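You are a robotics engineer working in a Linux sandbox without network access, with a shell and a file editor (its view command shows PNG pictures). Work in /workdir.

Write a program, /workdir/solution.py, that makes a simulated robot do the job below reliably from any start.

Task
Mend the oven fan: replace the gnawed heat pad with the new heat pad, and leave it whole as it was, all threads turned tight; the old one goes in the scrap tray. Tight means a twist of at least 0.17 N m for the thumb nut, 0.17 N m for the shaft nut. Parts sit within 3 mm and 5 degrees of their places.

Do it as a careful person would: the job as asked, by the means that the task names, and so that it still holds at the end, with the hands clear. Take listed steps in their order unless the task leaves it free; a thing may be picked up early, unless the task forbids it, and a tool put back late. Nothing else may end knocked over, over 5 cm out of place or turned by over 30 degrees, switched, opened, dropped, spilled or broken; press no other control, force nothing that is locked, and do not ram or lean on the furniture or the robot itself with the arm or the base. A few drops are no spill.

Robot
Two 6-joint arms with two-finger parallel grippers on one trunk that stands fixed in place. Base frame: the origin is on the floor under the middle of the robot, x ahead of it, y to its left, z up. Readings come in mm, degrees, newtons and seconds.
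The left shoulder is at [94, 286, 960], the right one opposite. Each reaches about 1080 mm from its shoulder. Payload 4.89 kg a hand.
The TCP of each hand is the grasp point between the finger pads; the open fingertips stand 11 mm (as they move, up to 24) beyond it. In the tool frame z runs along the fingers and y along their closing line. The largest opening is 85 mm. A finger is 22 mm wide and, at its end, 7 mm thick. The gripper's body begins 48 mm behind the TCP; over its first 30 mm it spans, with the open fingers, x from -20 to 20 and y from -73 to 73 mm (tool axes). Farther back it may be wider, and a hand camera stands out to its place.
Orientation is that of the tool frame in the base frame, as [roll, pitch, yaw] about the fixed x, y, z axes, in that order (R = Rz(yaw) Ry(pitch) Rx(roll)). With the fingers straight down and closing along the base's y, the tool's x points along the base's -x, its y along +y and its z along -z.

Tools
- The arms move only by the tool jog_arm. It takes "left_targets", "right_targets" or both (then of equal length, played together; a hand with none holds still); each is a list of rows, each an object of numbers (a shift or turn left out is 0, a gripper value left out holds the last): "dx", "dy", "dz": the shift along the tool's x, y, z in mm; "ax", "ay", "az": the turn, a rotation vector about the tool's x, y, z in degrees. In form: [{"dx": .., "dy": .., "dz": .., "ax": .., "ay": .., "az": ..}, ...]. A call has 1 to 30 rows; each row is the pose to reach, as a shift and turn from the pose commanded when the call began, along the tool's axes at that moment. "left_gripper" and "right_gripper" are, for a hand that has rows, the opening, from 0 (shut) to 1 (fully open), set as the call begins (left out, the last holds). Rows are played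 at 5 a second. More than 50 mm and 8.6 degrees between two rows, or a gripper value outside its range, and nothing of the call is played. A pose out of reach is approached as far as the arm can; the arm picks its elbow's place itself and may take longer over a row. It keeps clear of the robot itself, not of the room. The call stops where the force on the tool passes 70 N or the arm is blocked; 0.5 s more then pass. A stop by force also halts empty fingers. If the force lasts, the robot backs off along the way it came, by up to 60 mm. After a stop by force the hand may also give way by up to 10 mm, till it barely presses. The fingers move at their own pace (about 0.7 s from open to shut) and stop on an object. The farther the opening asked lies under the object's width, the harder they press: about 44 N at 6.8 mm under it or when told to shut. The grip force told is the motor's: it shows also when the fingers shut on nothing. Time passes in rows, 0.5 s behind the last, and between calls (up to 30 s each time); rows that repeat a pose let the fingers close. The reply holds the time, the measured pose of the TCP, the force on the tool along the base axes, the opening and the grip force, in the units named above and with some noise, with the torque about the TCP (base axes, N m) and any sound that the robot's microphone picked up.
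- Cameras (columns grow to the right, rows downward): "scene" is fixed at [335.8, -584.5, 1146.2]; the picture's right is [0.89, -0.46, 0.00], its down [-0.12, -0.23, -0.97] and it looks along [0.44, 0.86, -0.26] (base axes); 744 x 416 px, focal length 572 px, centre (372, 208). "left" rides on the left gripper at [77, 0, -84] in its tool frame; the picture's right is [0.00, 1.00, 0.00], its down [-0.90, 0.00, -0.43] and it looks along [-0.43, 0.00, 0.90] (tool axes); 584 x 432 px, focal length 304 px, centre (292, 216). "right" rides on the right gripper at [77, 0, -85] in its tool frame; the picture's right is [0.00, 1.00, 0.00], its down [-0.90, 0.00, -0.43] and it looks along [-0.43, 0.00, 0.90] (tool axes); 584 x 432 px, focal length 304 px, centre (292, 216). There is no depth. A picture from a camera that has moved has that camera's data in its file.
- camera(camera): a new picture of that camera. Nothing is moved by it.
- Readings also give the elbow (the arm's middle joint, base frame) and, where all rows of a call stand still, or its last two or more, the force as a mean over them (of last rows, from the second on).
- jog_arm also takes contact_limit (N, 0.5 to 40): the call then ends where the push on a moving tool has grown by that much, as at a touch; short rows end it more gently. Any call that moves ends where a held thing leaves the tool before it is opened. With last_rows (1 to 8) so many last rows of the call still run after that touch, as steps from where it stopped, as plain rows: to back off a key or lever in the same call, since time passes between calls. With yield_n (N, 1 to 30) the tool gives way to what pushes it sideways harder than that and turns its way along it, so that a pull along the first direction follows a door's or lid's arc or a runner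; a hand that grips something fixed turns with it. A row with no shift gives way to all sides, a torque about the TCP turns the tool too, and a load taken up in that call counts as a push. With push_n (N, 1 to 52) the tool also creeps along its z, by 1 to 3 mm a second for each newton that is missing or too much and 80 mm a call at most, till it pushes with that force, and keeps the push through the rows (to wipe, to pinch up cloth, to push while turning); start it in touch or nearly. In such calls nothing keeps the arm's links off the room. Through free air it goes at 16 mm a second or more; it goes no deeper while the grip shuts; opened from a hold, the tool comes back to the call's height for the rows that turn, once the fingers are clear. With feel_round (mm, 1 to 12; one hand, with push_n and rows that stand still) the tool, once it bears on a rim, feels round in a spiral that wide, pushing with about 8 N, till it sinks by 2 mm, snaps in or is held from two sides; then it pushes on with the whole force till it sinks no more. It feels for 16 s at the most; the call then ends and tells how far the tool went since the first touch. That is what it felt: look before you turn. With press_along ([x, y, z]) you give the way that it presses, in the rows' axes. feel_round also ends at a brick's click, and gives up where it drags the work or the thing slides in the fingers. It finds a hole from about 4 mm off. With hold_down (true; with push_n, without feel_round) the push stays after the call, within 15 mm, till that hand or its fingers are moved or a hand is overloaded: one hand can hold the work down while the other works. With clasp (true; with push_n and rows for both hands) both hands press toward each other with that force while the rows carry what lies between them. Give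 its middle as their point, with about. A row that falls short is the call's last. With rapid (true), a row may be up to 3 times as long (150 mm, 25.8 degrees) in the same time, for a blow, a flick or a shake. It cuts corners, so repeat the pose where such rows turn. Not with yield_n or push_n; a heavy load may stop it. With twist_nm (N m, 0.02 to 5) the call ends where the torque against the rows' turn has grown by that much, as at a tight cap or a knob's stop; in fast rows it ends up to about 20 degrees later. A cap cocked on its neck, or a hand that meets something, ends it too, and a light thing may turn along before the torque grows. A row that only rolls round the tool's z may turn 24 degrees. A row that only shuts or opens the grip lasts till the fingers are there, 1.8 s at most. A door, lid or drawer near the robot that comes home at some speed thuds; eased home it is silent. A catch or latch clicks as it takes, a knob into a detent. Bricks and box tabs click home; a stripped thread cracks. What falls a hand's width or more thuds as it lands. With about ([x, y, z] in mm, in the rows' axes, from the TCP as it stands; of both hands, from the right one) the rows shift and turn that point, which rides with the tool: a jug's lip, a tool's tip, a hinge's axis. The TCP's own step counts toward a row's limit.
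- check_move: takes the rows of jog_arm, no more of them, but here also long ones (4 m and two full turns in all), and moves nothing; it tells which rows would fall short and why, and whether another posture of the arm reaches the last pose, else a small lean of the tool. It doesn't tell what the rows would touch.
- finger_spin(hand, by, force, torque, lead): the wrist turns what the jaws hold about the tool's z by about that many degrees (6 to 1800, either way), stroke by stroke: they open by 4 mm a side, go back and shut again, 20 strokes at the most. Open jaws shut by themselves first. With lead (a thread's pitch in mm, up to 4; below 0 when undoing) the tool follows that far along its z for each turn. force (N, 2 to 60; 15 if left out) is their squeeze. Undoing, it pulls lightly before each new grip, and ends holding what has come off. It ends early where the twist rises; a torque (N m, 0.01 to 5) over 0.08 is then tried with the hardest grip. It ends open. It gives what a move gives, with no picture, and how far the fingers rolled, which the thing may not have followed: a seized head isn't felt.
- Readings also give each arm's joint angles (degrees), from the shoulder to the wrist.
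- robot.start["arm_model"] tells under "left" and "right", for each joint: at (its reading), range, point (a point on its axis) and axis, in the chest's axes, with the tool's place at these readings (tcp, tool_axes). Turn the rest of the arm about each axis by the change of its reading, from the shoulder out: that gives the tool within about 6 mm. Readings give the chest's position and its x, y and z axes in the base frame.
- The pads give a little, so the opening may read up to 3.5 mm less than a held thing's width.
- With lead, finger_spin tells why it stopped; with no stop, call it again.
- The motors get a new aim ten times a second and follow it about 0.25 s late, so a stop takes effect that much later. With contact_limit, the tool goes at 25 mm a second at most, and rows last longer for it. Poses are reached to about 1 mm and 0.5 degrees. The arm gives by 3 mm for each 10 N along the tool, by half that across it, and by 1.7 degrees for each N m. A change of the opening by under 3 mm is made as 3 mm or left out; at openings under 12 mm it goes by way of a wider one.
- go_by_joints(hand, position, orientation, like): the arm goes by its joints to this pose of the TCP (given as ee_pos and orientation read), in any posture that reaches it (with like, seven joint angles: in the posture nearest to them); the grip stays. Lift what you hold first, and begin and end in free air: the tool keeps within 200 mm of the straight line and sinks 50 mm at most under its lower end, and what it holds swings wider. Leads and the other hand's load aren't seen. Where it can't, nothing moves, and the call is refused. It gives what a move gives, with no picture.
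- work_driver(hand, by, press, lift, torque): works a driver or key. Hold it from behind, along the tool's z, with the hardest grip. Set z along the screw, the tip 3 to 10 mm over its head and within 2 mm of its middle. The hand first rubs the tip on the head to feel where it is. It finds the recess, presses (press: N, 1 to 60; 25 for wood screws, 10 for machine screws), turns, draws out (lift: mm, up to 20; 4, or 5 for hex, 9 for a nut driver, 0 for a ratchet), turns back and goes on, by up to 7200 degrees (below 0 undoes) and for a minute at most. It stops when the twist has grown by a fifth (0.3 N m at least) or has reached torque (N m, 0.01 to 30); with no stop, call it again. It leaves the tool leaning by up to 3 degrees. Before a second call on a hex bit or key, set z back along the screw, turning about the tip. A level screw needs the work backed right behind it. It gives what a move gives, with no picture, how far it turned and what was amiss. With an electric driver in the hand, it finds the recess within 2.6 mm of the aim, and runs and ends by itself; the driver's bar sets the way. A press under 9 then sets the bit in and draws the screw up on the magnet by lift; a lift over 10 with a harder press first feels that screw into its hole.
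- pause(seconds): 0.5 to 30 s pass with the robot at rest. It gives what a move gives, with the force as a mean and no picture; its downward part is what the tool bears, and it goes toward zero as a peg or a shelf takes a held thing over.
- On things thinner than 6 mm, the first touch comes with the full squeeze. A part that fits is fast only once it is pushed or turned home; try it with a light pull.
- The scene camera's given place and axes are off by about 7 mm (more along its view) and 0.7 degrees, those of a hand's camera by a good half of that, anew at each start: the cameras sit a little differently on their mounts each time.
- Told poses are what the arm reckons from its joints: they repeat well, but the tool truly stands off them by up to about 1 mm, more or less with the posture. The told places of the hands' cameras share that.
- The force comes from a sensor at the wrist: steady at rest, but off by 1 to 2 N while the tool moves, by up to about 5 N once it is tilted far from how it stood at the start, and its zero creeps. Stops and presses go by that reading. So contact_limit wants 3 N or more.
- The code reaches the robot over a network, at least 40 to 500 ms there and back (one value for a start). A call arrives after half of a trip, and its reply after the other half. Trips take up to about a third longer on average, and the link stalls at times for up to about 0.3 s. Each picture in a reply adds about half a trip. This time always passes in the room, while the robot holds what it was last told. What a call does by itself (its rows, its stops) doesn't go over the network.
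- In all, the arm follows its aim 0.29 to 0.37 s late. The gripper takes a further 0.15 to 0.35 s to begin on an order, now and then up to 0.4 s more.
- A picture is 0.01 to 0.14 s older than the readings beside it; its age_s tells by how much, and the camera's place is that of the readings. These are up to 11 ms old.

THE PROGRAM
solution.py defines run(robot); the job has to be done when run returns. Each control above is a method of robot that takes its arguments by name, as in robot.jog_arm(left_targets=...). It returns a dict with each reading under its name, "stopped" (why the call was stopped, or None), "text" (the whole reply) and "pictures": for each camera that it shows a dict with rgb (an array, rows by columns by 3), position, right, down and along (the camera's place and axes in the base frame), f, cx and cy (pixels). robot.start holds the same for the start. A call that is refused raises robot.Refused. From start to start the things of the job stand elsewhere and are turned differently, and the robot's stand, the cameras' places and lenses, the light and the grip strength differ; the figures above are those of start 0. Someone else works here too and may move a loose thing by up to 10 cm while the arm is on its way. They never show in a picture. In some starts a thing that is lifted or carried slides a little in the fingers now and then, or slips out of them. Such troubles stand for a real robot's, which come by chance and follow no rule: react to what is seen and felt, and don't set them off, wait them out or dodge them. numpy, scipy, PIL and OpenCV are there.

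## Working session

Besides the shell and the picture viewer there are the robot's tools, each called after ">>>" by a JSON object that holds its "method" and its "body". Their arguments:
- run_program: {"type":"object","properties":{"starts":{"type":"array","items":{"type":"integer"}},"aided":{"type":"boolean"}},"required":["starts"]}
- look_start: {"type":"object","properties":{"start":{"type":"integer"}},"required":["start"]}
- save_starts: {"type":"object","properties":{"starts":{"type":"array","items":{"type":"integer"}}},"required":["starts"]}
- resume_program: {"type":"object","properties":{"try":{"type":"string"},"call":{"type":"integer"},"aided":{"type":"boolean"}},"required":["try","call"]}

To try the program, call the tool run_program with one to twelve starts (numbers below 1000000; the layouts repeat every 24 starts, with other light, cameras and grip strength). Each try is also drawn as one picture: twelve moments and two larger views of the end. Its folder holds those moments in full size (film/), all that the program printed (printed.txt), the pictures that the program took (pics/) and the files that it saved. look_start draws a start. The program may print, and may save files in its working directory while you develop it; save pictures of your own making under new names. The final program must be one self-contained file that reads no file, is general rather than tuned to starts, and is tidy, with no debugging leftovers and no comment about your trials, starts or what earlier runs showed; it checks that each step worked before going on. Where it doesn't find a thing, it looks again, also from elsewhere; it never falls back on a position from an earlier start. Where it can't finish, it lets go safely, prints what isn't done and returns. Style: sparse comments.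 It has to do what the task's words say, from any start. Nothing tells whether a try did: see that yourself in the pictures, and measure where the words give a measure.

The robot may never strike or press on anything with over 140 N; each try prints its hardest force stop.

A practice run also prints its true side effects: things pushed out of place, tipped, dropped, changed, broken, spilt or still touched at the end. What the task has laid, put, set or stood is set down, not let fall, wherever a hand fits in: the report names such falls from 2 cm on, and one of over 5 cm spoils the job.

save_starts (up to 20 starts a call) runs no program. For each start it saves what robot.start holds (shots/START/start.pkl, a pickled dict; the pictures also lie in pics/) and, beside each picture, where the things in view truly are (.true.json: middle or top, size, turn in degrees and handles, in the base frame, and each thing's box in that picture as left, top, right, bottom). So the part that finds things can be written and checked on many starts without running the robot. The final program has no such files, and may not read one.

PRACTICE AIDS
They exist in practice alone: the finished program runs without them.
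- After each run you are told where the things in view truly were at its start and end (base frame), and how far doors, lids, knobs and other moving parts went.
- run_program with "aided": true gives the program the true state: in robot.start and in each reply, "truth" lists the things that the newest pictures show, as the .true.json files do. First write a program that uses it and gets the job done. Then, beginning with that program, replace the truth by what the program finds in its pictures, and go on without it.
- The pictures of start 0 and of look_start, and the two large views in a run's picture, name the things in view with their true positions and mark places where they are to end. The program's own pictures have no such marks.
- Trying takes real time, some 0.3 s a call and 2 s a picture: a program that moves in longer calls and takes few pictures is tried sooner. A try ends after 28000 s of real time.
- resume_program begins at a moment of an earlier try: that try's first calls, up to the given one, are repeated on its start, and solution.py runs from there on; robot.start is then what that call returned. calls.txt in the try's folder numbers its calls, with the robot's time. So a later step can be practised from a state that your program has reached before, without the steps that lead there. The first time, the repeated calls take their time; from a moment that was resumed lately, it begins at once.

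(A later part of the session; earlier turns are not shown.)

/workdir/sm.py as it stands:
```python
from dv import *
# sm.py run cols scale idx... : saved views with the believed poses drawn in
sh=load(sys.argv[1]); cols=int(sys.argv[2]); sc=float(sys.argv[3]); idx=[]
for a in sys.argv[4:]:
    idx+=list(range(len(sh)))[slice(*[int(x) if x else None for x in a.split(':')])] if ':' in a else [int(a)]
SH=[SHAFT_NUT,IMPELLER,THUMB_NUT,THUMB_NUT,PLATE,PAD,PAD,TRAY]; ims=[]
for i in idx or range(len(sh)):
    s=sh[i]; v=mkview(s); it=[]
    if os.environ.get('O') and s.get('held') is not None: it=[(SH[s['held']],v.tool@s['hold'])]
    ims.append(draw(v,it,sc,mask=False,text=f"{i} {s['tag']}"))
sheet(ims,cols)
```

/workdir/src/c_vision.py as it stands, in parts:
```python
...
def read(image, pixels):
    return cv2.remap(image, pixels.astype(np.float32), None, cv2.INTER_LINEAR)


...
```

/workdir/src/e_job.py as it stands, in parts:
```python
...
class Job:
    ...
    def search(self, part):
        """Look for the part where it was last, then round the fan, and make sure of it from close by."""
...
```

```bash
cd /workdir && cat > t16.py <<'E'
import re,glob,sys
for d in sorted(sum([glob.glob(f'runs/{p}*') for p in sys.argv[1:]],[])):
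    L=open(d+'/moves.txt').read().split('\n'); out=[]; fr=0
    def p(l): 
        g=re.findall(r'\[([-0-9., ]+)\]',l[l.index('}'):]); return [[float(x) for x in a.split(',')] for a in g[:4]]
    for i,l in enumerate(L):
        if re.search(r'n=3 \[ *-?0\.\d* +-?0\.\d* +-[34]\.',l):
            a,b=p(L[i-1]),p(l); out.append(f'{b[0][2]-a[0][2]:.1f}/{a[2][2]-b[2][2]:.1f}')
        fr+='feel_round' in l
    print(d[5:],*out,'feel_round',fr)
E
python t16.py 019 021 022; grep -hE "feel_round" runs/019*/moves.txt runs/022*/moves.txt | cut -c1-60,150-420 | head -20
```

```text
019_start1 0.0/5.9 0.0/6.0 3.2/0.7 0.1/8.1 0.0/5.7 3.1/0.1 0.0/5.5 0.1/8.0 2.8/0.8 feel_round 0
019_start2 0.1/5.7 0.0/4.1 3.0/0.7 0.0/6.0 0.0/5.5 2.8/0.1 0.0/5.8 0.0/4.3 2.9/0.8 feel_round 0
019_start3 0.0/5.9 0.0/3.3 2.7/0.6 feel_round 0
019_start4 0.1/5.6 0.0/5.7 2.1/1.4 0.0/6.2 0.0/5.8 2.1/1.8 0.0/5.7 0.0/5.7 2.2/1.6 feel_round 0
019_start5 0.0/6.0 0.0/5.8 2.3/0.2 0.0/5.7 0.0/5.5 2.7/-0.3 0.0/6.5 0.1/6.2 2.7/2.8 2.9/0.9 feel_round 2
019_start6 0.0/5.5 0.0/5.7 2.3/1.3 0.0/5.4 0.0/5.5 1.9/2.8 2.1/0.8 0.0/5.9 0.0/5.8 2.6/1.1 feel_round 1
019_start7 0.0/5.7 0.0/3.7 2.2/0.9 0.0/5.3 0.1/5.3 1.4/1.3 2.2/1.2 0.0/5.4 0.0/5.9 2.0/2.0 feel_round 0
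019_start9 0.0/4.6 0.0/8.2 2.6/0.4 0.0/4.9 0.0/8.2 3.1/0.8 0.0/7.4 0.0/6.5 2.7/1.6 feel_round 0
021_start48 0.0/5.6 0.0/5.9 2.0/1.2 0.0/6.2 0.0/3.8 3.0/0.8 0.0/4.1 0.0/3.9 2.1/1.3 feel_round 0
021_start51 0.0/5.0 0.0/3.1 1.4/3.9 2.8/0.5 feel_round 0
021_start52 0.0/5.5 0.0/5.4 1.6/1.9 0.0/4.2 0.0/6.5 2.1/1.6 0.0/5.7 0.0/3.6 2.3/2.5 2.1/2.5 2.0/2.0 feel_round 0
021_start55 0.0/5.6 -0.1/5.2 1.3/1.3 2.3/1.1 -0.1/5.3 0.1/5.5 2.5/1.5 0.0/5.9 0.0/5.8 2.2/2.0 feel_round 0
022_start48 0.0/5.7 0.0/5.4 2.2/1.2 0.0/8.1 0.0/6.2 2.1/1.9 0.0/6.0 0.0/5.4 1.1/2.3 2.5/1.2 feel_round 1
022_start51 0.0/4.9 0.0/5.6 2.8/0.4 0.0/4.8 0.0/5.3 0.1/5.2 1.5/1.4 1.1/2.7 1.2/3.8 0.1/5.1 1.3/3.3 1.2/3.4 0.0/3.7 1.4/1.3 1.5/4.1 feel_round 0
022_start52 0.1/5.1 0.0/6.1 2.0/1.9 0.0/3.8 0.0/5.7 2.2/1.9 0.0/5.9 0.0/6.1 1.8/1.5 feel_round 1
022_start55 0.0/5.5 0.0/5.5 2.1/2.7 2.1/1.3 feel_round 0
  665.9 #282 jog_arm n=2 [0. 0. 0. 0. 0. 0.] {'push_n': 8, '112343423), np.float64(0.9994258600450017)]} [816.7, 398.5, 859.6] [-180.0, 1.6, -179.9] [1.0, 0.3, 1.2] [-0.02, 0.14, -0.01] 23.2 the left tool went since the first touch: [-2.2, 1.5, -7.1] | stopped in row 2 (left hand): it sank and bears again, or is held from two sid
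  825.6 #352 jog_arm n=2 [0. 0. 0. 0. 0. 0.] {'push_n': 8, '413689243), np.float64(0.9999847691815926)]} [816.8, 294.8, 859.8] [179.9, -0.2, 164.1] [0.9, 0.0, 0.9] [-0.03, 0.07, -0.02] 23.9 the left tool went since the first touch: [-0.3, -0.3, -6.5] | stopped in row 2 (left hand): it sank and bears again, or is held from two sid
  704.9 #349 jog_arm n=2 [0. 0. 0. 0. 0. 0.] {'push_n': 8, '30490691341), np.float64(0.9998751095828475)]} [817.4, 195.0, 859.4] [179.9, -0.8, 165.1] [0.7, 0.1, 0.9] [0.02, 0.04, -0.03] 24.5 the left tool went since the first touch: [-1.4, 0.8, -6.9] | stopped in row 2 (left hand): it sank and bears again, or is held from two sid
  855.5 #334 jog_arm n=2 [0. 0. 0. 0. 0. 0.] {'push_n': 8, '148980682), np.float64(0.9999878153526975)]} [818.2, 299.3, 859.7] [-179.9, -0.1, -45.3] [-0.1, -0.5, 1.5] [0.08, -0.01, -0.08] 24.4 the left tool went since the first touch: [0.1, -0.7, -6.9] | stopped in row 2 (left hand): it sank and bears again, or is held from two s
  726.7 #333 jog_arm n=2 [0. 0. 0. 0. 0. 0.] {'push_n': 8, '1489806817), np.float64(0.9999878153526973)]} [818.4, 398.9, 857.1] [180.0, -0.2, 179.5] [-10.2, 1.6, 10.5] [-0.18, 0.09, -0.02] 23.2 the left tool went since the first touch: [0.2, 0.1, -1.3]
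```

```bash
cd /workdir && for r in 022_start48 022_start52; do grep -vE "lifts_freely|release|set_down|choose_grasp|park|>> stopped in row .* torque" runs/$r/log.txt | sed -n '/scrap gnawed/,$p' | cut -c1-170; done | cut -c1-150 | head -120
```

```text
  548.4 #209  scrap gnawed pad
  548.4 #209    pick gnawed pad None
  553.7 #211      locate view37 gnawed pad -> True <817.2 247.2 810.4 y90.2 t0.0> 1.09 T[818.0, 247.0, 816.0] y-90.0 t0 z[810.0, 823.0]
  558.8 #213      locate view38 gnawed pad -> True <817.2 247.0 810.4 y90.1 t0.0> 1.08 T[818.0, 247.0, 816.0] y-90.0 t0 z[810.0, 823.0]
  563.6 #215      locate view39 gnawed pad -> True <817.2 247.0 810.4 y90.2 t0.0> 0.97 T[818.0, 247.0, 816.0] y-90.0 t0 z[810.0, 823.0]
  567.3 #217      take gnawed pad <816.3 247.1 810.4 y90.4 t0.0> 54 -> None [   0.11   -0.42  -23.04   -0.31    0.16 -179.79] w54.0 T[817.0, 247.0, 81
  572.1 #218    lay_in_tray gnawed pad
  572.1 #218      carry 157 high 16 rows, swing -87 -66
  576.6 #220      locate view41 scrap tray -> True <824.4 -41.8 740.4 y89.6 t0.0> 1.11 alt 0.80/t0 T[827.0, -40.0, 752.0] y-90.0 t0 z[740.0, 765.0]
  576.6 #220        carry 104 high 7 rows, swing -66 -68
  580.5 #222        check_hold -> False [   0.11   -0.42  -23.04   -0.31    0.16 -179.79] <823.7 -41.3 781.3 y89.5 t0.2> T[824.0, -41.0, 788.0] y-91.0
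  589.1 #227        locate view43 gnawed pad -> True <824.2 -41.6 744.4 y89.4 t0.0> 1.16 T[824.0, -42.0, 750.0] y-91.0 t0 z[744.0, 757.0]
  589.1 #228    locate view44 scrap tray -> True <824.9 -41.6 740.4 y89.8 t0.0> 0.93 T[827.0, -40.0, 752.0] y-90.0 t0 z[740.0, 765.0]
  589.1 #228  refit new pad
  589.1 #228    pick new pad None
  598.7 #230      locate view45 new pad -> True <714.4 146.0 740.4 y67.6 t0.0> 1.28 T[715.0, 147.0, 746.0] y67.0 t0 z[740.0, 753.0]
  604.0 #232      locate view46 new pad -> True <714.3 145.9 740.4 y67.5 t0.0> 1.27 T[715.0, 147.0, 746.0] y67.0 t0 z[740.0, 753.0]
  608.8 #234      locate view47 new pad -> True <714.2 145.9 740.4 y67.5 t0.0> 1.08 T[715.0, 147.0, 746.0] y67.0 t0 z[740.0, 753.0]
  612.3 #236      take new pad <714.0 145.9 740.4 y67.6 t0.0> 54 -> None [ -0.55  -0.02 -23.73   0.2    0.3   -0.01] w54.0 T[714.0, 146.0, 747.0] y67.
  615.0 #237    slip_over new pad
  615.0 #237      carry 156 high 12 rows, swing 79 93
  618.6 #239      check_hold -> True [ -0.5    0.48 -24.43  -0.17   0.11  -0.1 ] <817.1 247.3 890.4 y89.9 t0.3> T[817.0, 248.0, 897.0] y90.0 t0 z[891.
  629.6 #244    seat_error new pad -> (0.82 0.67 0.32) T[819.0, 247.0, 816.0] y90.0 t0 z[810.0, 823.0]
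  629.6 #244  refit clamp plate
  629.6 #244    pick clamp plate <817.6 246.9 823.4 y90.1 t0.0>
  636.4 #246      locate view51 clamp plate -> True <938.6 246.6 740.4 y120.3 t0.0> 0.93 T[939.0, 247.0, 748.0] y-60.0 t0 z[740.0, 756.0]
  641.7 #248      locate view52 clamp plate -> True <938.5 246.5 740.4 y120.3 t0.0> 0.94 T[939.0, 247.0, 748.0] y-60.0 t0 z[740.0, 756.0]
  646.4 #250      locate view53 clamp plate -> True <938.8 246.5 740.4 y120.4 t0.0> 0.97 T[939.0, 247.0, 748.0] y-60.0 t0 z[740.0, 756.0]
  650.1 #252      take clamp plate <938.1 246.2 740.4 y120.4 t0.0> 56 -> None [   0.1    -0.77  -24.14    0.16   -0.   -179.99] w56.0 T[938.0, 246.0, 
  652.8 #253    slip_over clamp plate
  652.8 #253      carry 156 high 11 rows, swing -57 -87
  656.3 #255      check_hold -> False [   0.1    -0.77  -24.14    0.16   -0.   -179.99] <817.9 247.0 891.9 y89.8 t0.2> T[819.0, 247.0, 900.0] y-90.0 t
  665.9 #259    seat_error clamp plate -> (0.81 0.34 0.44) T[819.0, 247.0, 831.0] y-90.0 t0 z[823.0, 839.0]
  665.9 #259  refit thumb nut-52
  665.9 #259    pick thumb nut-52 None
  673.9 #261      locate view57 thumb nut-52 -> True <787.4 103.0 740.4 y83.0 t0.0> 1.17 T[908.0, 148.0, 747.0] y129.0 t0 z[740.0, 754.0] T[788.0, 104
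  678.2 #263      locate view58 thumb nut-52 -> True <787.2 102.9 740.4 y83.0 t0.0> 1.12 T[788.0, 104.0, 747.0] y31.0 t0 z[740.0, 754.0]
  682.0 #265      locate view59 thumb nut-52 -> True <787.0 102.8 740.4 y83.0 t0.0> 1.09 T[788.0, 104.0, 747.0] y31.0 t0 z[740.0, 754.0]
  684.6 #267      take thumb nut-52 <787.1 102.9 740.4 y83.0 t0.0> 24 -> None [ -0.03   0.35 -27.23   0.21   0.07  14.9 ] w24.8 T[788.0, 104.0, 747.0]
  687.4 #268    slip_over thumb nut-52
  687.4 #268      carry 113 high 9 rows, swing 82 52
  690.5 #270      check_hold -> False [ -0.03   0.35 -27.23   0.21   0.07  14.9 ] <817.8 195.6 850.2 y60.2 t0.1> T[908.0, 148.0, 747.0] y129.0 t0 z[74
  696.1 #272    screw_down thumb nut-52
  816.3 #314        tighten thumb nut-52
  825.4 #319      tighten thumb nut-52 -> True 
  827.0 #321    seat_error thumb nut-52 -> (0.10 0.95 0.00) T[908.0, 148.0, 747.0] y129.0 t0 z[740.0, 754.0] T[818.0, 195.0, 833.0] y17.0 t0 z[826.0, 
  827.0 #321  refit thumb nut+52
  827.0 #321    pick thumb nut+52 None
  831.0 #323      locate view63 thumb nut+52 -> True <908.1 147.0 740.4 y121.2 t0.0> 1.12 T[908.0, 148.0, 747.0] y129.0 t0 z[740.0, 754.0] T[818.0, 19
  835.2 #325      locate view64 thumb nut+52 -> True <908.1 146.8 740.4 y121.2 t0.0> 1.05 T[908.0, 148.0, 747.0] y129.0 t0 z[740.0, 754.0] T[818.0, 19
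  839.1 #327      locate view65 thumb nut+52 -> True <908.3 146.7 740.4 y121.2 t0.0> 1.11 T[908.0, 148.0, 747.0] y129.0 t0 z[740.0, 754.0] T[818.0, 19
  841.6 #329      take thumb nut+52 <907.2 145.9 740.4 y121.2 t0.0> 24 -> None [ -0.21   0.65 -27.34   0.     0.     0.  ] w24.8 T[907.0, 147.0, 747.0
  844.4 #330    slip_over thumb nut+52
  844.4 #330      carry 153 high 15 rows, swing 130 134
  848.7 #332      check_hold -> False [ -0.21   0.65 -27.34   0.     0.     0.  ] <818.3 299.0 850.5 y134.9 t0.3> T[818.0, 300.0, 857.0] y144.0 t0 z[8
  855.5 #334         >> the left tool went since the first touch: [0.1, -0.7, -6.9] | stopped in row 2 (left hand): it sank and bears again, or is hel
  857.2 #335    screw_down thumb nut+52
  972.9 #377        tighten thumb nut+52
  984.8 #384      tighten thumb nut+52 -> True 
  986.6 #386    seat_error thumb nut+52 -> (0.24 1.24 0.00) T[818.0, 299.0, 833.0] y154.0 t0 z[826.0, 840.0] T[818.0, 195.0, 833.0] y17.0 t0 z[826.0, 
  986.6 #386  refit impeller
  986.6 #386    pick impeller <817.6 246.9 850.4 y0.1 t0.0>
  992.4 #388      locate view69 impeller -> True <712.9 381.9 740.4 y0.1 t0.0> 1.18 T[713.0, 382.0, 749.0] y-90.0 t0 z[740.0, 758.0]
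  996.6 #390      locate view70 impeller -> True <687.7 468.3 740.4 y0.4 t0.0> 0.97 T[688.0, 468.0, 749.0] y-90.0 t0 z[740.0, 758.0]
 1000.7 #393      locate view71 impeller -> True <687.9 468.4 740.4 y0.3 t0.0> 1.15 T[688.0, 468.0, 749.0] y-90.0 t0 z[740.0, 758.0]
 1003.8 #395      locate view72 impeller -> True <687.8 468.1 740.4 y0.4 t0.0> 1.21 T[688.0, 468.0, 749.0] y-90.0 t0 z[740.0, 758.0]
 1008.1 #397      locate view73 impeller -> True <687.8 468.0 740.4 y0.3 t0.0> 1.12 T[688.0, 468.0, 749.0] y-90.0 t0 z[740.0, 758.0]
 1012.1 #399      locate view74 impeller -> True <688.0 468.3 740.4 y0.4 t0.0> 1.07 T[688.0, 468.0, 749.0] y-90.0 t0 z[740.0, 758.0]
 1014.7 #401      take impeller <688.1 467.6 740.4 y0.2 t0.0> 27 -> None [  0.04  -0.43 -30.43  -0.07  -0.21 -15.11] w26.0 T[688.0, 468.0, 749.0] y-90
 1017.3 #402    slip_over impeller
 1017.3 #402      carry 160 high 15 rows, swing -1 18
 1021.6 #404      check_hold -> False [  0.04  -0.43 -30.43  -0.07  -0.21 -15.11] <817.0 246.7 892.2 y-0.3 t0.4> T[817.0, 247.0, 900.0] y-91.0 t0 z[89
 1030.4 #408    seat_error impeller -> (0.39 0.73 6.83) T[818.0, 247.0, 859.0] y-98.0 t0 z[850.0, 868.0]
 1030.4 #408    search impeller
 1048.4 #414      identify (view78 view79 view80) impeller <817.2 246.6 850.4 y0.2 t0.0> -> True <817.3 246.7 850.4 y-7.9 t0.0> 1.09 alt 0.96/t180 T[8
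 1072.2 #422      identify (view81 view82 view83 view84) impeller <817.3 246.7 850.4 y-7.9 t0.0> -> True <817.3 246.7 850.4 y-7.8 t0.0> 1.06 alt 0.90/
 1072.2 #422    pick impeller <817.6 246.9 850.4 y0.1 t0.0>
 1087.9 #424      locate view85 impeller -> True <817.4 246.7 850.4 y-7.9 t0.0> 1.17 T[818.0, 247.0, 859.0] y-98.0 t0 z[850.0, 868.0]
 1092.4 #426      locate view86 impeller -> True <817.4 246.7 850.4 y-7.8 t0.0> 1.11 T[818.0, 247.0, 859.0] y-98.0 t0 z[850.0, 868.0]
 1096.5 #428      locate view87 impeller -> True <817.4 246.4 850.4 y-7.8 t0.0> 1.10 T[818.0, 247.0, 859.0] y-98.0 t0 z[850.0, 868.0]
 1099.0 #430      take impeller <817.6 245.9 850.4 y-6.1 t0.0> 27 -> None [  0.06  -0.9  -30.24   0.2   -0.     1.85] w26.8 T[818.0, 246.0, 859.0] y-9
 1102.2 #431    slip_over impeller
 1102.2 #431      carry 160 high 4 rows, swing -5 1
 1104.0 #433      check_hold -> False [  0.06  -0.9  -30.24   0.2   -0.     1.85] <817.4 246.1 891.9 y0.1 t0.1> T[818.0, 247.0, 900.0] y-90.0 t0 z[891
 1112.7 #437    seat_error impeller -> (0.13 0.13 0.25) T[818.0, 247.0, 859.0] y-90.0 t0 z[850.0, 868.0]
 1112.7 #437  refit shaft nut
 1112.7 #437    pick shaft nut None
 1116.5 #439      locate view91 shaft nut -> True <819.0 425.9 739.9 y146.9 t0.0> 1.08 T[819.0, 426.0, 749.0] y151.0 t0 z[740.0, 759.0]
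 1120.7 #441      locate view92 shaft nut -> True <818.9 425.9 739.9 y146.9 t0.0> 1.12 T[819.0, 426.0, 749.0] y151.0 t0 z[740.0, 759.0]
 1124.6 #443      locate view93 shaft nut -> True <819.2 425.9 739.9 y146.9 t0.0> 1.07 T[819.0, 426.0, 749.0] y151.0 t0 z[740.0, 759.0]
 1127.2 #445      take shaft nut <819.4 425.5 739.9 y146.9 t0.0> 24 -> None [  0.56  -0.24 -28.73  -0.15  -0.23 119.9 ] w24.8 T[820.0, 426.0, 750.0] y
 1129.9 #446    slip_over shaft nut
 1129.9 #446      carry 152 high 13 rows, swing 16 18
 1133.8 #448      check_hold -> False [  0.56  -0.24 -28.73  -0.15  -0.23 119.9 ] <817.6 247.1 891.2 y135.1 t0.3> T[818.0, 247.0, 901.0] y139.0 t0 z[8
 1139.8 #450    screw_down shaft nut
 1254.7 #492        tighten shaft nut
 1272.2 #502      tighten shaft nut -> True 
 1274.0 #504    seat_error shaft nut -> (0.06 0.81 0.00) T[818.0, 247.0, 877.0] y140.0 t0 z[868.0, 887.0]
 1274.0 #504  withdraw
 1283.2 #507  cpu 79
  457.2 #204  scrap gnawed pad
  457.2 #204    pick gnawed pad None
  461.5 #206      locate view37 gnawed pad -> True <818.2 347.6 809.1 y89.7 t0.0> 1.02 T[818.0, 347.0, 816.0] y-90.0 t0 z[810.0, 823.0]
  465.8 #208      locate view38 gnawed pad -> True <818.1 347.7 809.1 y89.9 t0.0> 1.00 T[818.0, 347.0, 816.0] y-90.0 t0 z[810.0, 823.0]
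  469.6 #210      locate view39 gnawed pad -> True <818.3 347.6 809.1 y89.8 t0.0> 1.02 T[818.0, 347.0, 816.0] y-90.0 t0 z[810.0, 823.0]
  472.3 #212      take gnawed pad <818.6 347.5 809.1 y89.8 t0.0> 54 -> None [ -0.25  -0.72 -23.3   -0.3   -0.    -0.1 ] w53.9 T[818.0, 347.0, 817.0] y
  476.1 #213    lay_in_tray gnawed pad
  476.1 #213      carry 157 high 13 rows, swing 85 74
  479.7 #215      locate view41 scrap tray -> True <852.6 87.2 739.1 y62.4 t0.0> 0.95 alt 0.68/t0 T[855.0, 86.0, 752.0] y-117.0 t0 z[740.0, 765.0]
  479.7 #215        carry 104 high 7 rows, swing 74 76
  482.6 #217        check_hold -> True [ -0.53   0.03 -29.98   0.22  -0.16  -0.12] <851.6 87.1 774.4 y62.4 t0.5> T[852.0, 86.0, 782.0] y-117.0 t0 z[77
  489.4 #222        locate view43 gnawed pad -> True <852.5 87.3 743.1 y62.4 t0.0> 1.05 T[852.0, 86.0, 750.0] y-117.0 t0 z[744.0, 757.0]
  489.4 #223    locate view44 scrap tray -> True <854.1 86.4 739.1 y62.6 t0.0> 0.82 T[855.0, 86.0, 752.0] y-117.0 t0 z[740.0, 765.0]
  489.4 #223  refit new pad
  489.4 #223    pick new pad None
  497.4 #225      locate view45 new pad -> True <681.4 176.2 739.1 y84.0 t0.0> 1.24 T[682.0, 175.0, 746.0] y84.0 t0 z[740.0, 753.0]
  501.5 #227      locate view46 new pad -> True <681.6 176.3 739.1 y84.0 t0.0> 1.25 T[682.0, 175.0, 746.0] y84.0 t0 z[740.0, 753.0]
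  505.1 #229      locate view47 new pad -> True <681.5 176.0 739.1 y84.0 t0.0> 1.24 T[682.0, 175.0, 746.0] y84.0 t0 z[740.0, 753.0]
  507.7 #231      take new pad <682.0 176.1 739.1 y83.9 t0.0> 54 -> None [   0.63    0.64  -23.1     0.31    0.16 -179.91] w53.9 T[682.0, 175.0, 747.0
  509.6 #232    slip_over new pad
```

```bash
cd /workdir && sed -n '/ #403 /,/ #409 /p' runs/022_start48/moves.txt | cut -c1-260; sed -n '/ #432 /,/ #437 /p' runs/022_start48/moves.txt | cut -c1-260; grep -h "seat_error impeller" runs/019*/log.txt runs/022*/log.txt | cut -c1-140; python sm.py 022_start48 2 1.3 75 76 77 90
```

```text
 1021.6 #403 jog_arm n=15 [ -66.37 -246.96 -131.73   -0.06    0.04    0.12] {} [816.7, 247.1, 922.6] [180.0, 0.2, -165.2] [-0.1, 0.3, -1.0] [-0.05, 0.02, -0.01] 26.0 
 1026.7 #405 jog_arm n=14 [-0.34 -0.08 45.24 -0.03  0.12 -0.12] {'contact_limit': 5} [817.1, 246.9, 880.8] [179.8, -0.1, -164.7] [-0.7, -0.1, 1.0] [0.01, -0.07, 0.0] 25.2 stopped in row 14 (left hand): the force on the tool changed by as much as was asked; the
 1028.6 #406 jog_arm n=1 [0. 0. 0. 0. 0. 0.] {'left_gripper': 0.4823529411764706} [817.1, 246.9, 880.9] [179.8, -0.1, -164.7] [-0.5, -0.2, 0.4] [0.02, -0.05, -0.01] 41.6 
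 1030.4 #407 jog_arm n=4 [  0.   0. -45.   0.   0.  -0.] {} [817.4, 246.9, 925.9] [179.8, -0.1, -164.7] [-0.3, -0.7, -0.5] [0.09, -0.03, -0.03] 41.6 
 1037.3 #409 jog_arm n=20 [-44.54  39.91 -44.45  -0.03  -0.29 138.26] {'left_gripper': 1.0} [850.0, 296.7, 970.4] [-180.0, 0.0, 56.9] [-0.7, -0.5, -0.4] [0.08, -0.07, -0.02] 85.2 
 1104.0 #432 jog_arm n=4 [-0.05  1.15 -8.34  0.02 -0.02 -6.16] {} [817.4, 247.2, 922.1] [-179.7, 0.0, 178.2] [-0.1, -0.4, -1.4] [0.06, 0.0, 0.0] 26.8 
 1108.9 #434 jog_arm n=14 [-0.06  0.39 45.15 -0.03 -0.   -0.01] {'contact_limit': 5} [817.4, 247.8, 880.8] [-179.7, 0.0, 178.2] [-0.6, -0.3, 1.0] [0.04, -0.05, -0.01] 26.8 stopped in row 14 (left hand): the force on the tool changed by as much as was asked; th
 1110.8 #435 jog_arm n=1 [0. 0. 0. 0. 0. 0.] {'left_gripper': 0.4823529411764706} [817.4, 247.8, 880.8] [-179.7, 0.0, 178.2] [-0.6, -0.3, 0.5] [0.03, -0.05, -0.01] 41.2 
 1112.7 #436 jog_arm n=4 [ -0.   0. -45.   0.   0.   0.] {} [817.6, 247.8, 925.7] [-179.7, 0.1, 178.2] [-0.2, -0.1, -0.2] [0.02, -0.01, -0.04] 41.2 
 1116.5 #438 jog_arm n=8 [  4.03 178.22  80.81  -0.3   -0.05 -28.7 ] {'left_gripper': 0.4588235294117647} [818.3, 425.8, 844.9] [179.8, 0.2, -152.9] [-0.6, -0.5, 0.2] [0.08, -0.06, -0.02] 38.4 
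 1120.7 #440 jog_arm n=12 [-0.14 -0.01 51.26  0.06  0.06  0.06] {'contact_limit': 4} [817.7, 426.2, 793.0] [179.8, 0.2, -152.9] [-0.6, 0.1, 0.1] [-0.02, -0.04, -0.03] 38.4 
 1124.6 #442 jog_arm n=10 [-0.18 -0.28 23.99  0.06  0.06  0.06] {'contact_limit': 4} [818.9, 425.5, 768.5] [-179.9, -0.2, -153.0] [-0.2, 0.2, 0.4] [-0.02, 0.01, -0.03] 38.4 
 1127.2 #444 jog_arm n=1 [0. 0. 0. 0. 0. 0.] {'left_gripper': 0.1411764705882353} [818.9, 425.5, 768.6] [-179.9, -0.2, -153.0] [-0.5, -0.1, 0.7] [0.01, -0.05, -0.04] 24.8 
 1129.9 #446 jog_arm n=5 [  0.   0. -20.  -0.   0.  -0.] {'contact_limit': 15} [818.7, 425.5, 788.8] [-179.9, -0.2, -153.0] [-0.3, -0.2, -1.0] [0.04, -0.02, -0.04] 24.8 
 1133.8 #447 jog_arm n=13 [  82.83 -158.55 -130.94    0.      0.09   11.79] {} [817.2, 247.1, 919.9] [179.8, -0.3, -164.8] [-0.4, 0.7, -1.0] [-0.1, -0.03, -0.03] 24.8 
 1138.1 #449 jog_arm n=12 [-0.06 -0.01 20.94  0.09 -0.03  0.01] {'contact_limit': 5} [817.5, 247.2, 902.9] [179.9, -0.3, -164.8] [0.0, 0.0, 0.4] [-0.03, -0.01, -0.02] 24.8 stopped in row 12 (left hand): the force on the tool changed by as much as was asked; th
 1139.8 #450 jog_arm n=1 [0. 0. 0. 0. 0. 0.] {'left_gripper': 0.3764705882352941} [817.4, 247.2, 902.8] [179.9, -0.3, -164.8] [-0.3, 0.3, 0.7] [-0.04, 0.0, -0.01] 31.6 
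 1141.1 #451 jog_arm n=1 [-0.08 -0.35 -0.65  0.1  -0.3   0.02] {} [817.2, 247.1, 903.7] [-179.8, 0.1, -164.8] [-0.3, -0.4, 0.0] [0.05, -0.02, -0.01] 31.6 
 1144.4 #452 jog_arm n=11 [  -0.11   -0.1     0.05    0.      0.   -131.9 ] {} [817.3, 247.1, 903.5] [-179.9, -0.3, -32.7] [-0.7, 0.0, 0.3] [0.0, -0.09, -0.02] 31.6 
 1146.1 #453 jog_arm n=1 [0. 0. 0. 0. 0. 0.] {'left_gripper': 0.1411764705882353} [817.7, 247.8, 903.8] [-179.8, -0.3, -32.7] [1.3, 1.3, 0.6] [0.15, -0.04, -0.02] 24.8 
 1147.4 #454 jog_arm n=1 [0. 0. 1. 0. 0. 0.] {} [817.7, 247.7, 903.8] [-179.8, -0.3, -32.7] [0.9, 2.4, 2.4] [0.12, -0.05, -0.02] 24.8 
 1152.1 #455 jog_arm n=14 [  0.     0.     0.83   0.     0.   300.  ] {'twist_nm': 0.1} [817.6, 247.2, 902.7] [179.9, 0.1, 26.9] [-0.1, 0.6, 2.7] [0.06, -0.05, 0.0] 24.8 
 1153.7 #456 jog_arm n=1 [0. 0. 0. 0. 0. 0.] {'left_gripper': 0.3764705882352941} [817.6, 247.1, 901.2] [179.9, 0.1, 26.8] [-0.3, -0.4, 0.7] [0.06, -0.02, -0.03] 31.6 
 1158.7 #457 jog_arm n=19 [  -0.09    0.28   -0.89    0.      0.   -300.1 ] {} [817.1, 246.4, 902.2] [-179.8, -0.2, -32.7] [-0.3, 0.2, 0.6] [-0.03, -0.01, -0.02] 31.6 
 1160.4 #458 jog_arm n=1 [0. 0. 0. 0. 0. 0.] {'left_gripper': 0.1411764705882353} [817.9, 247.4, 902.6] [-179.7, -0.2, -32.7] [1.1, 2.1, -0.4] [0.09, -0.04, -0.03] 24.8 
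 1161.8 #459 jog_arm n=1 [0. 0. 1. 0. 0. 0.] {} [817.9, 247.4, 902.6] [-179.7, -0.2, -32.7] [0.6, 2.5, 1.3] [0.05, -0.05, -0.01] 24.8 
 1166.9 #460 jog_arm n=14 [  0.     0.     0.83   0.     0.   300.  ] {'twist_nm': 0.1} [818.0, 247.3, 901.5] [-180.0, -0.2, 27.2] [1.2, 2.2, 1.9] [0.12, -0.03, 0.0] 24.8 
 1168.6 #461 jog_arm n=1 [0. 0. 0. 0. 0. 0.] {'left_gripper': 0.3764705882352941} [817.6, 246.3, 900.4] [-179.9, -0.2, 27.1] [-0.8, 0.0, 0.2] [-0.01, -0.11, -0.04] 32.0 
 1173.4 #462 jog_arm n=19 [  -0.08   -0.04   -0.91    0.      0.   -299.84] {} [817.5, 246.4, 901.2] [-179.9, -0.2, -32.8] [-0.3, -0.1, 0.4] [0.03, -0.04, -0.03] 32.0 
 1175.1 #463 jog_arm n=1 [0. 0. 0. 0. 0. 0.] {'left_gripper': 0.1411764705882353} [817.8, 247.3, 901.6] [-179.7, -0.2, -32.8] [1.0, 1.6, -0.3] [0.12, -0.05, -0.03] 24.8 
 1176.4 #464 jog_arm n=1 [0. 0. 1. 0. 0. 0.] {} [817.8, 247.3, 901.6] [-179.8, -0.3, -32.9] [0.4, 2.3, 1.7] [0.02, -0.07, -0.04] 24.8 
 1181.0 #465 jog_arm n=14 [  0.     0.     0.83   0.     0.   300.  ] {'twist_nm': 0.1} [817.9, 247.5, 900.8] [180.0, -0.2, 26.8] [1.3, 2.6, 2.3] [0.13, 0.05, 0.01] 24.8 
 1182.7 #466 jog_arm n=1 [0. 0. 0. 0. 0. 0.] {'left_gripper': 0.3764705882352941} [817.5, 246.4, 899.6] [179.8, 0.1, 26.9] [-0.5, 0.3, 0.1] [-0.05, -0.07, -0.02] 32.5 
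 1187.7 #467 jog_arm n=19 [   0.02   -0.04   -1.07    0.      0.   -300.02] {} [817.4, 246.6, 900.6] [-179.8, -0.3, -33.0] [-0.2, -0.3, 0.1] [0.04, 0.02, -0.02] 32.5 
 1189.3 #468 jog_arm n=1 [0. 0. 0. 0. 0. 0.] {'left_gripper': 0.1411764705882353} [817.8, 247.5, 900.9] [-179.7, -0.4, -32.9] [0.9, 2.3, 0.6] [0.01, -0.12, -0.02] 24.8 
 1190.7 #469 jog_arm n=1 [0. 0. 1. 0. 0. 0.] {} [817.8, 247.5, 900.9] [-179.7, -0.3, -32.9] [0.3, 2.5, 2.1] [0.01, -0.09, -0.02] 24.8 
 1194.6 #470 jog_arm n=14 [  0.     0.     0.83   0.     0.   300.  ] {'twist_nm': 0.1} [818.0, 247.3, 900.2] [-180.0, -0.1, 27.2] [1.3, 2.4, 2.3] [0.02, -0.07, -0.01] 24.8 
 1196.2 #471 jog_arm n=1 [0. 0. 0. 0. 0. 0.] {'left_gripper': 0.3764705882352941} [817.5, 246.5, 898.9] [-180.0, -0.1, 27.2] [0.0, 0.0, -0.1] [-0.01, 0.04, -0.01] 31.6 
 1201.1 #472 jog_arm n=19 [  -0.03    0.07   -0.96    0.      0.   -299.94] {} [817.5, 246.6, 899.9] [-179.8, -0.4, -33.0] [-1.0, 0.3, 0.6] [-0.06, -0.12, 0.0] 31.6 
 1202.8 #473 jog_arm n=1 [0. 0. 0. 0. 0. 0.] {'left_gripper': 0.1411764705882353} [818.0, 247.3, 900.0] [-179.6, -0.4, -33.0] [0.9, 1.8, 0.4] [0.07, -0.13, -0.01] 24.8 
 1204.1 #474 jog_arm n=1 [0. 0. 1. 0. 0. 0.] {} [818.0, 247.3, 900.0] [-179.6, -0.4, -33.0] [0.3, 2.0, 1.7] [0.1, -0.12, -0.01] 24.8 
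 1208.5 #475 jog_arm n=14 [  0.     0.     0.83   0.     0.   300.  ] {'twist_nm': 0.1} [818.2, 247.6, 899.4] [179.9, -0.2, 27.0] [1.8, 2.3, 2.3] [0.2, 0.13, 0.0] 24.8 
 1210.2 #476 jog_arm n=1 [0. 0. 0. 0. 0. 0.] {'left_gripper': 0.3764705882352941} [817.7, 246.5, 898.2] [179.9, -0.2, 26.9] [-0.2, -0.1, 0.1] [0.02, 0.01, -0.03] 32.0 
 1215.0 #477 jog_arm n=19 [  -0.12   -0.06   -0.93    0.      0.   -300.06] {} [817.2, 246.6, 899.2] [-179.9, -0.3, -32.9] [-0.2, 0.1, 0.5] [-0.02, 0.0, -0.02] 32.0 
 1216.7 #478 jog_arm n=1 [0. 0. 0. 0. 0. 0.] {'left_gripper': 0.1411764705882353} [817.9, 247.4, 899.4] [-179.8, -0.4, -32.9] [1.7, 2.1, 0.0] [0.06, 0.0, -0.03] 24.8 
 1218.0 #479 jog_arm n=1 [0. 0. 1. 0. 0. 0.] {} [817.9, 247.4, 899.4] [-179.8, -0.4, -32.9] [0.7, 2.2, 1.3] [0.07, -0.02, -0.03] 24.8 
 1222.2 #480 jog_arm n=14 [  0.     0.     0.83   0.     0.   300.  ] {'twist_nm': 0.1} [818.0, 247.5, 898.5] [180.0, -0.2, 27.1] [1.9, 2.0, 2.0] [0.17, 0.15, -0.01] 24.8 
 1224.0 #481 jog_arm n=1 [0. 0. 0. 0. 0. 0.] {'left_gripper': 0.3764705882352941} [817.5, 246.4, 897.8] [180.0, -0.2, 27.0] [-0.2, 0.4, -0.1] [-0.06, 0.0, -0.05] 32.5 
 1228.9 #482 jog_arm n=19 [  -0.1     0.05   -0.56    0.      0.   -300.  ] {} [817.2, 246.5, 898.1] [-179.8, -0.2, -33.0] [-0.2, 0.0, 0.1] [0.0, 0.01, -0.03] 32.5 
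 1230.7 #483 jog_arm n=1 [0. 0. 0. 0. 0. 0.] {'left_gripper': 0.1411764705882353} [817.9, 247.4, 898.2] [-179.7, -0.2, -33.0] [1.6, 2.2, 0.1] [0.08, -0.1, -0.03] 24.8 
 1232.0 #484 jog_arm n=1 [0. 0. 1. 0. 0. 0.] {} [817.9, 247.4, 898.2] [-179.7, -0.2, -33.0] [0.6, 2.3, 1.7] [0.04, -0.08, -0.03] 24.8 
 1238.7 #485 jog_arm n=28 [  0.     0.     0.83   0.     0.   300.  ] {'twist_nm': 0.1} [817.8, 247.3, 897.2] [179.9, -0.1, 27.1] [0.4, 2.8, 2.1] [0.03, -0.08, 0.0] 24.4 
 1240.3 #486 jog_arm n=1 [0. 0. 0. 0. 0. 0.] {'left_gripper': 0.3764705882352941} [817.4, 246.3, 896.1] [179.9, -0.1, 27.1] [-0.4, 0.4, 0.5] [-0.06, -0.04, -0.01] 31.6 
 1245.1 #487 jog_arm n=19 [   0.04   -0.01   -1.12    0.      0.   -300.  ] {} [817.4, 246.3, 897.7] [-179.9, -0.2, -32.9] [-0.5, 0.2, 0.0] [-0.04, -0.05, -0.01] 31.6 
 1246.8 #488 jog_arm n=1 [0. 0. 0. 0. 0. 0.] {'left_gripper': 0.1411764705882353} [818.0, 247.3, 897.4] [-179.8, -0.2, -32.9] [0.7, 2.2, 0.5] [0.07, -0.16, -0.03] 24.8 
 1248.1 #489 jog_arm n=1 [0. 0. 1. 0. 0. 0.] {} [818.0, 247.3, 897.4] [-179.8, -0.2, -32.9] [-0.1, 2.2, 1.9] [0.06, -0.13, -0.03] 24.8 
 1250.4 #490 jog_arm n=28 [  0.     0.     0.17   0.     0.   300.  ] {'twist_nm': 0.1} [818.1, 246.6, 897.3] [-179.8, -0.1, -86.6] [-0.5, -0.8, 1.4] [-0.05, -0.14, -0.08] 24.8 stopped in row 6 (left hand): the torque grew by the amount asked; the commanded po
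 1252.0 #491 jog_arm n=1 [0. 0. 0. 0. 0. 0.] {'left_gripper': 0.3764705882352941} [818.3, 247.1, 897.3] [-179.8, -0.1, -86.4] [0.3, 0.2, 0.0] [-0.06, 0.04, -0.03] 31.6 
 1254.7 #492 jog_arm n=8 [ -0.16   0.51  -0.22   0.     0.   -53.62] {} [817.7, 247.4, 897.8] [-179.8, -0.2, -32.6] [-0.2, -0.3, 0.4] [0.02, 0.0, -0.02] 31.6 
 1256.8 #493 jog_arm n=1 [0. 0. 0. 0. 0. 0.] {'left_gripper': 0.1411764705882353} [817.7, 247.5, 897.8] [-179.8, -0.2, -32.6] [0.8, 0.6, 0.6] [0.08, -0.05, 0.0] 24.8 
 1258.5 #494 jog_arm n=3 [0. 0. 0. 0. 0. 8.] {} [817.7, 247.6, 897.8] [-179.8, -0.2, -40.4] [-0.7, 0.5, 0.9] [-0.04, -0.04, 0.1] 24.8 
 1260.2 #495 jog_arm n=3 [0.   0.   0.   0.   0.   5.33] {} [817.8, 247.6, 897.8] [-179.8, -0.2, -45.7] [-0.4, 0.1, 0.5] [-0.08, 0.09, 0.06] 24.8 
 1261.8 #496 jog_arm n=3 [0.   0.   0.   0.   0.   6.67] {} [817.8, 247.6, 897.7] [-179.8, -0.2, -52.4] [-0.5, -0.2, 0.4] [0.05, -0.07, 0.13] 24.8 
 1263.4 #497 jog_arm n=3 [0.   0.   0.   0.   0.   4.33] {} [817.8, 247.7, 897.7] [-179.9, -0.2, -56.9] [-1.1, -0.2, 1.2] [0.05, -0.08, 0.12] 24.8 
 1265.1 #498 jog_arm n=3 [0.   0.   0.   0.   0.   4.67] {} [817.8, 247.7, 897.7] [-179.9, -0.1, -61.1] [-1.3, -0.1, -0.1] [0.13, -0.28, 0.19] 24.8 
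 1266.8 #499 jog_arm n=3 [0. 0. 0. 0. 0. 3.] {} [817.9, 247.8, 897.7] [-179.9, -0.1, -64.3] [0.0, -0.6, 1.1] [0.0, 0.27, 0.22] 24.8 
 1268.5 #500 jog_arm n=3 [0. 0. 0. 0. 0. 3.] {} [817.9, 247.8, 897.7] [-179.9, -0.1, -67.1] [0.2, 0.0, 0.4] [-0.04, 0.19, 0.2] 24.4 
 1270.1 #501 jog_arm n=3 [0. 0. 0. 0. 0. 3.] {} [818.0, 247.6, 897.7] [-179.8, -0.1, -70.2] [0.4, -0.2, 0.1] [-0.05, 0.03, 0.27] 24.4 
 1272.2 #502 jog_arm n=1 [0. 0. 0. 0. 0. 0.] {'left_gripper': 0.3764705882352941} [818.0, 247.6, 897.7] [-179.9, -0.1, -70.7] [-0.5, 0.2, 0.2] [-0.02, -0.04, -0.03] 32.5 
 1274.0 #503 jog_arm n=3 [ -0.   0. -35.  -0.  -0.  -0.] {} [817.7, 247.8, 932.5] [-179.9, -0.1, -70.7] [0.4, -0.1, -0.3] [0.02, 0.07, -0.05] 32.5 
 1276.4 #505 jog_arm n=1 [0. 0. 0. 0. 0. 0.] {'left_gripper': 0.4764705882352941} [817.8, 247.7, 932.6] [-179.9, -0.1, -70.7] [-0.3, 0.0, -0.5] [0.01, -0.04, -0.05] 40.4 
 1278.0 #506 jog_arm n=3 [  0.  -0. -40.  -0.  -0.   0.] {} [817.5, 247.7, 972.2] [-179.8, -0.1, -70.7] [0.1, 0.5, -0.2] [-0.06, 0.04, -0.05] 40.4 
 1283.2 #507 jog_arm n=17 [-75.13 185.14 -48.46  -0.19   0.08 112.34] {'left_gripper': 1.0} [617.1, 257.4, 1020.1] [-180.0, 0.0, 176.6] [0.0, -0.5, -0.4] [0.09, 0.03, -0.02] 84.8 
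  831.2 #391    seat_error impeller -> (0.61 -0.43 0.51) T[819.0, 297.0, 859.0] y-90.0 t0 z[850.0, 868.0]
  825.3 #389    seat_error impeller -> (0.51 -0.02 0.32) T[818.0, 297.0, 859.0] y-90.0 t0 z[850.0, 868.0]
  978.7 #418    seat_error impeller -> (0.15 0.10 0.13) T[818.0, 347.0, 859.0] y-90.0 t0 z[850.0, 868.0]
  862.1 #431    seat_error impeller -> (0.54 0.24 0.39) T[818.0, 247.0, 859.0] y-90.0 t0 z[850.0, 868.0]
  875.3 #394    seat_error impeller -> (0.34 -0.13 0.31) T[918.0, 347.0, 859.0] y-90.0 t0 z[850.0, 868.0]
 1030.4 #408    seat_error impeller -> (0.39 0.73 6.83) T[818.0, 247.0, 859.0] y-98.0 t0 z[850.0, 868.0]
 1112.7 #437    seat_error impeller -> (0.13 0.13 0.25) T[818.0, 247.0, 859.0] y-90.0 t0 z[850.0, 868.0]
  869.8 #402    seat_error impeller -> (0.82 0.63 5.51) T[818.0, 347.0, 859.0] y-83.0 t0 z[850.0, 868.0]
  937.4 #431    seat_error impeller -> (0.39 0.01 0.29) T[818.0, 347.0, 859.0] y-90.0 t0 z[850.0, 868.0]
```

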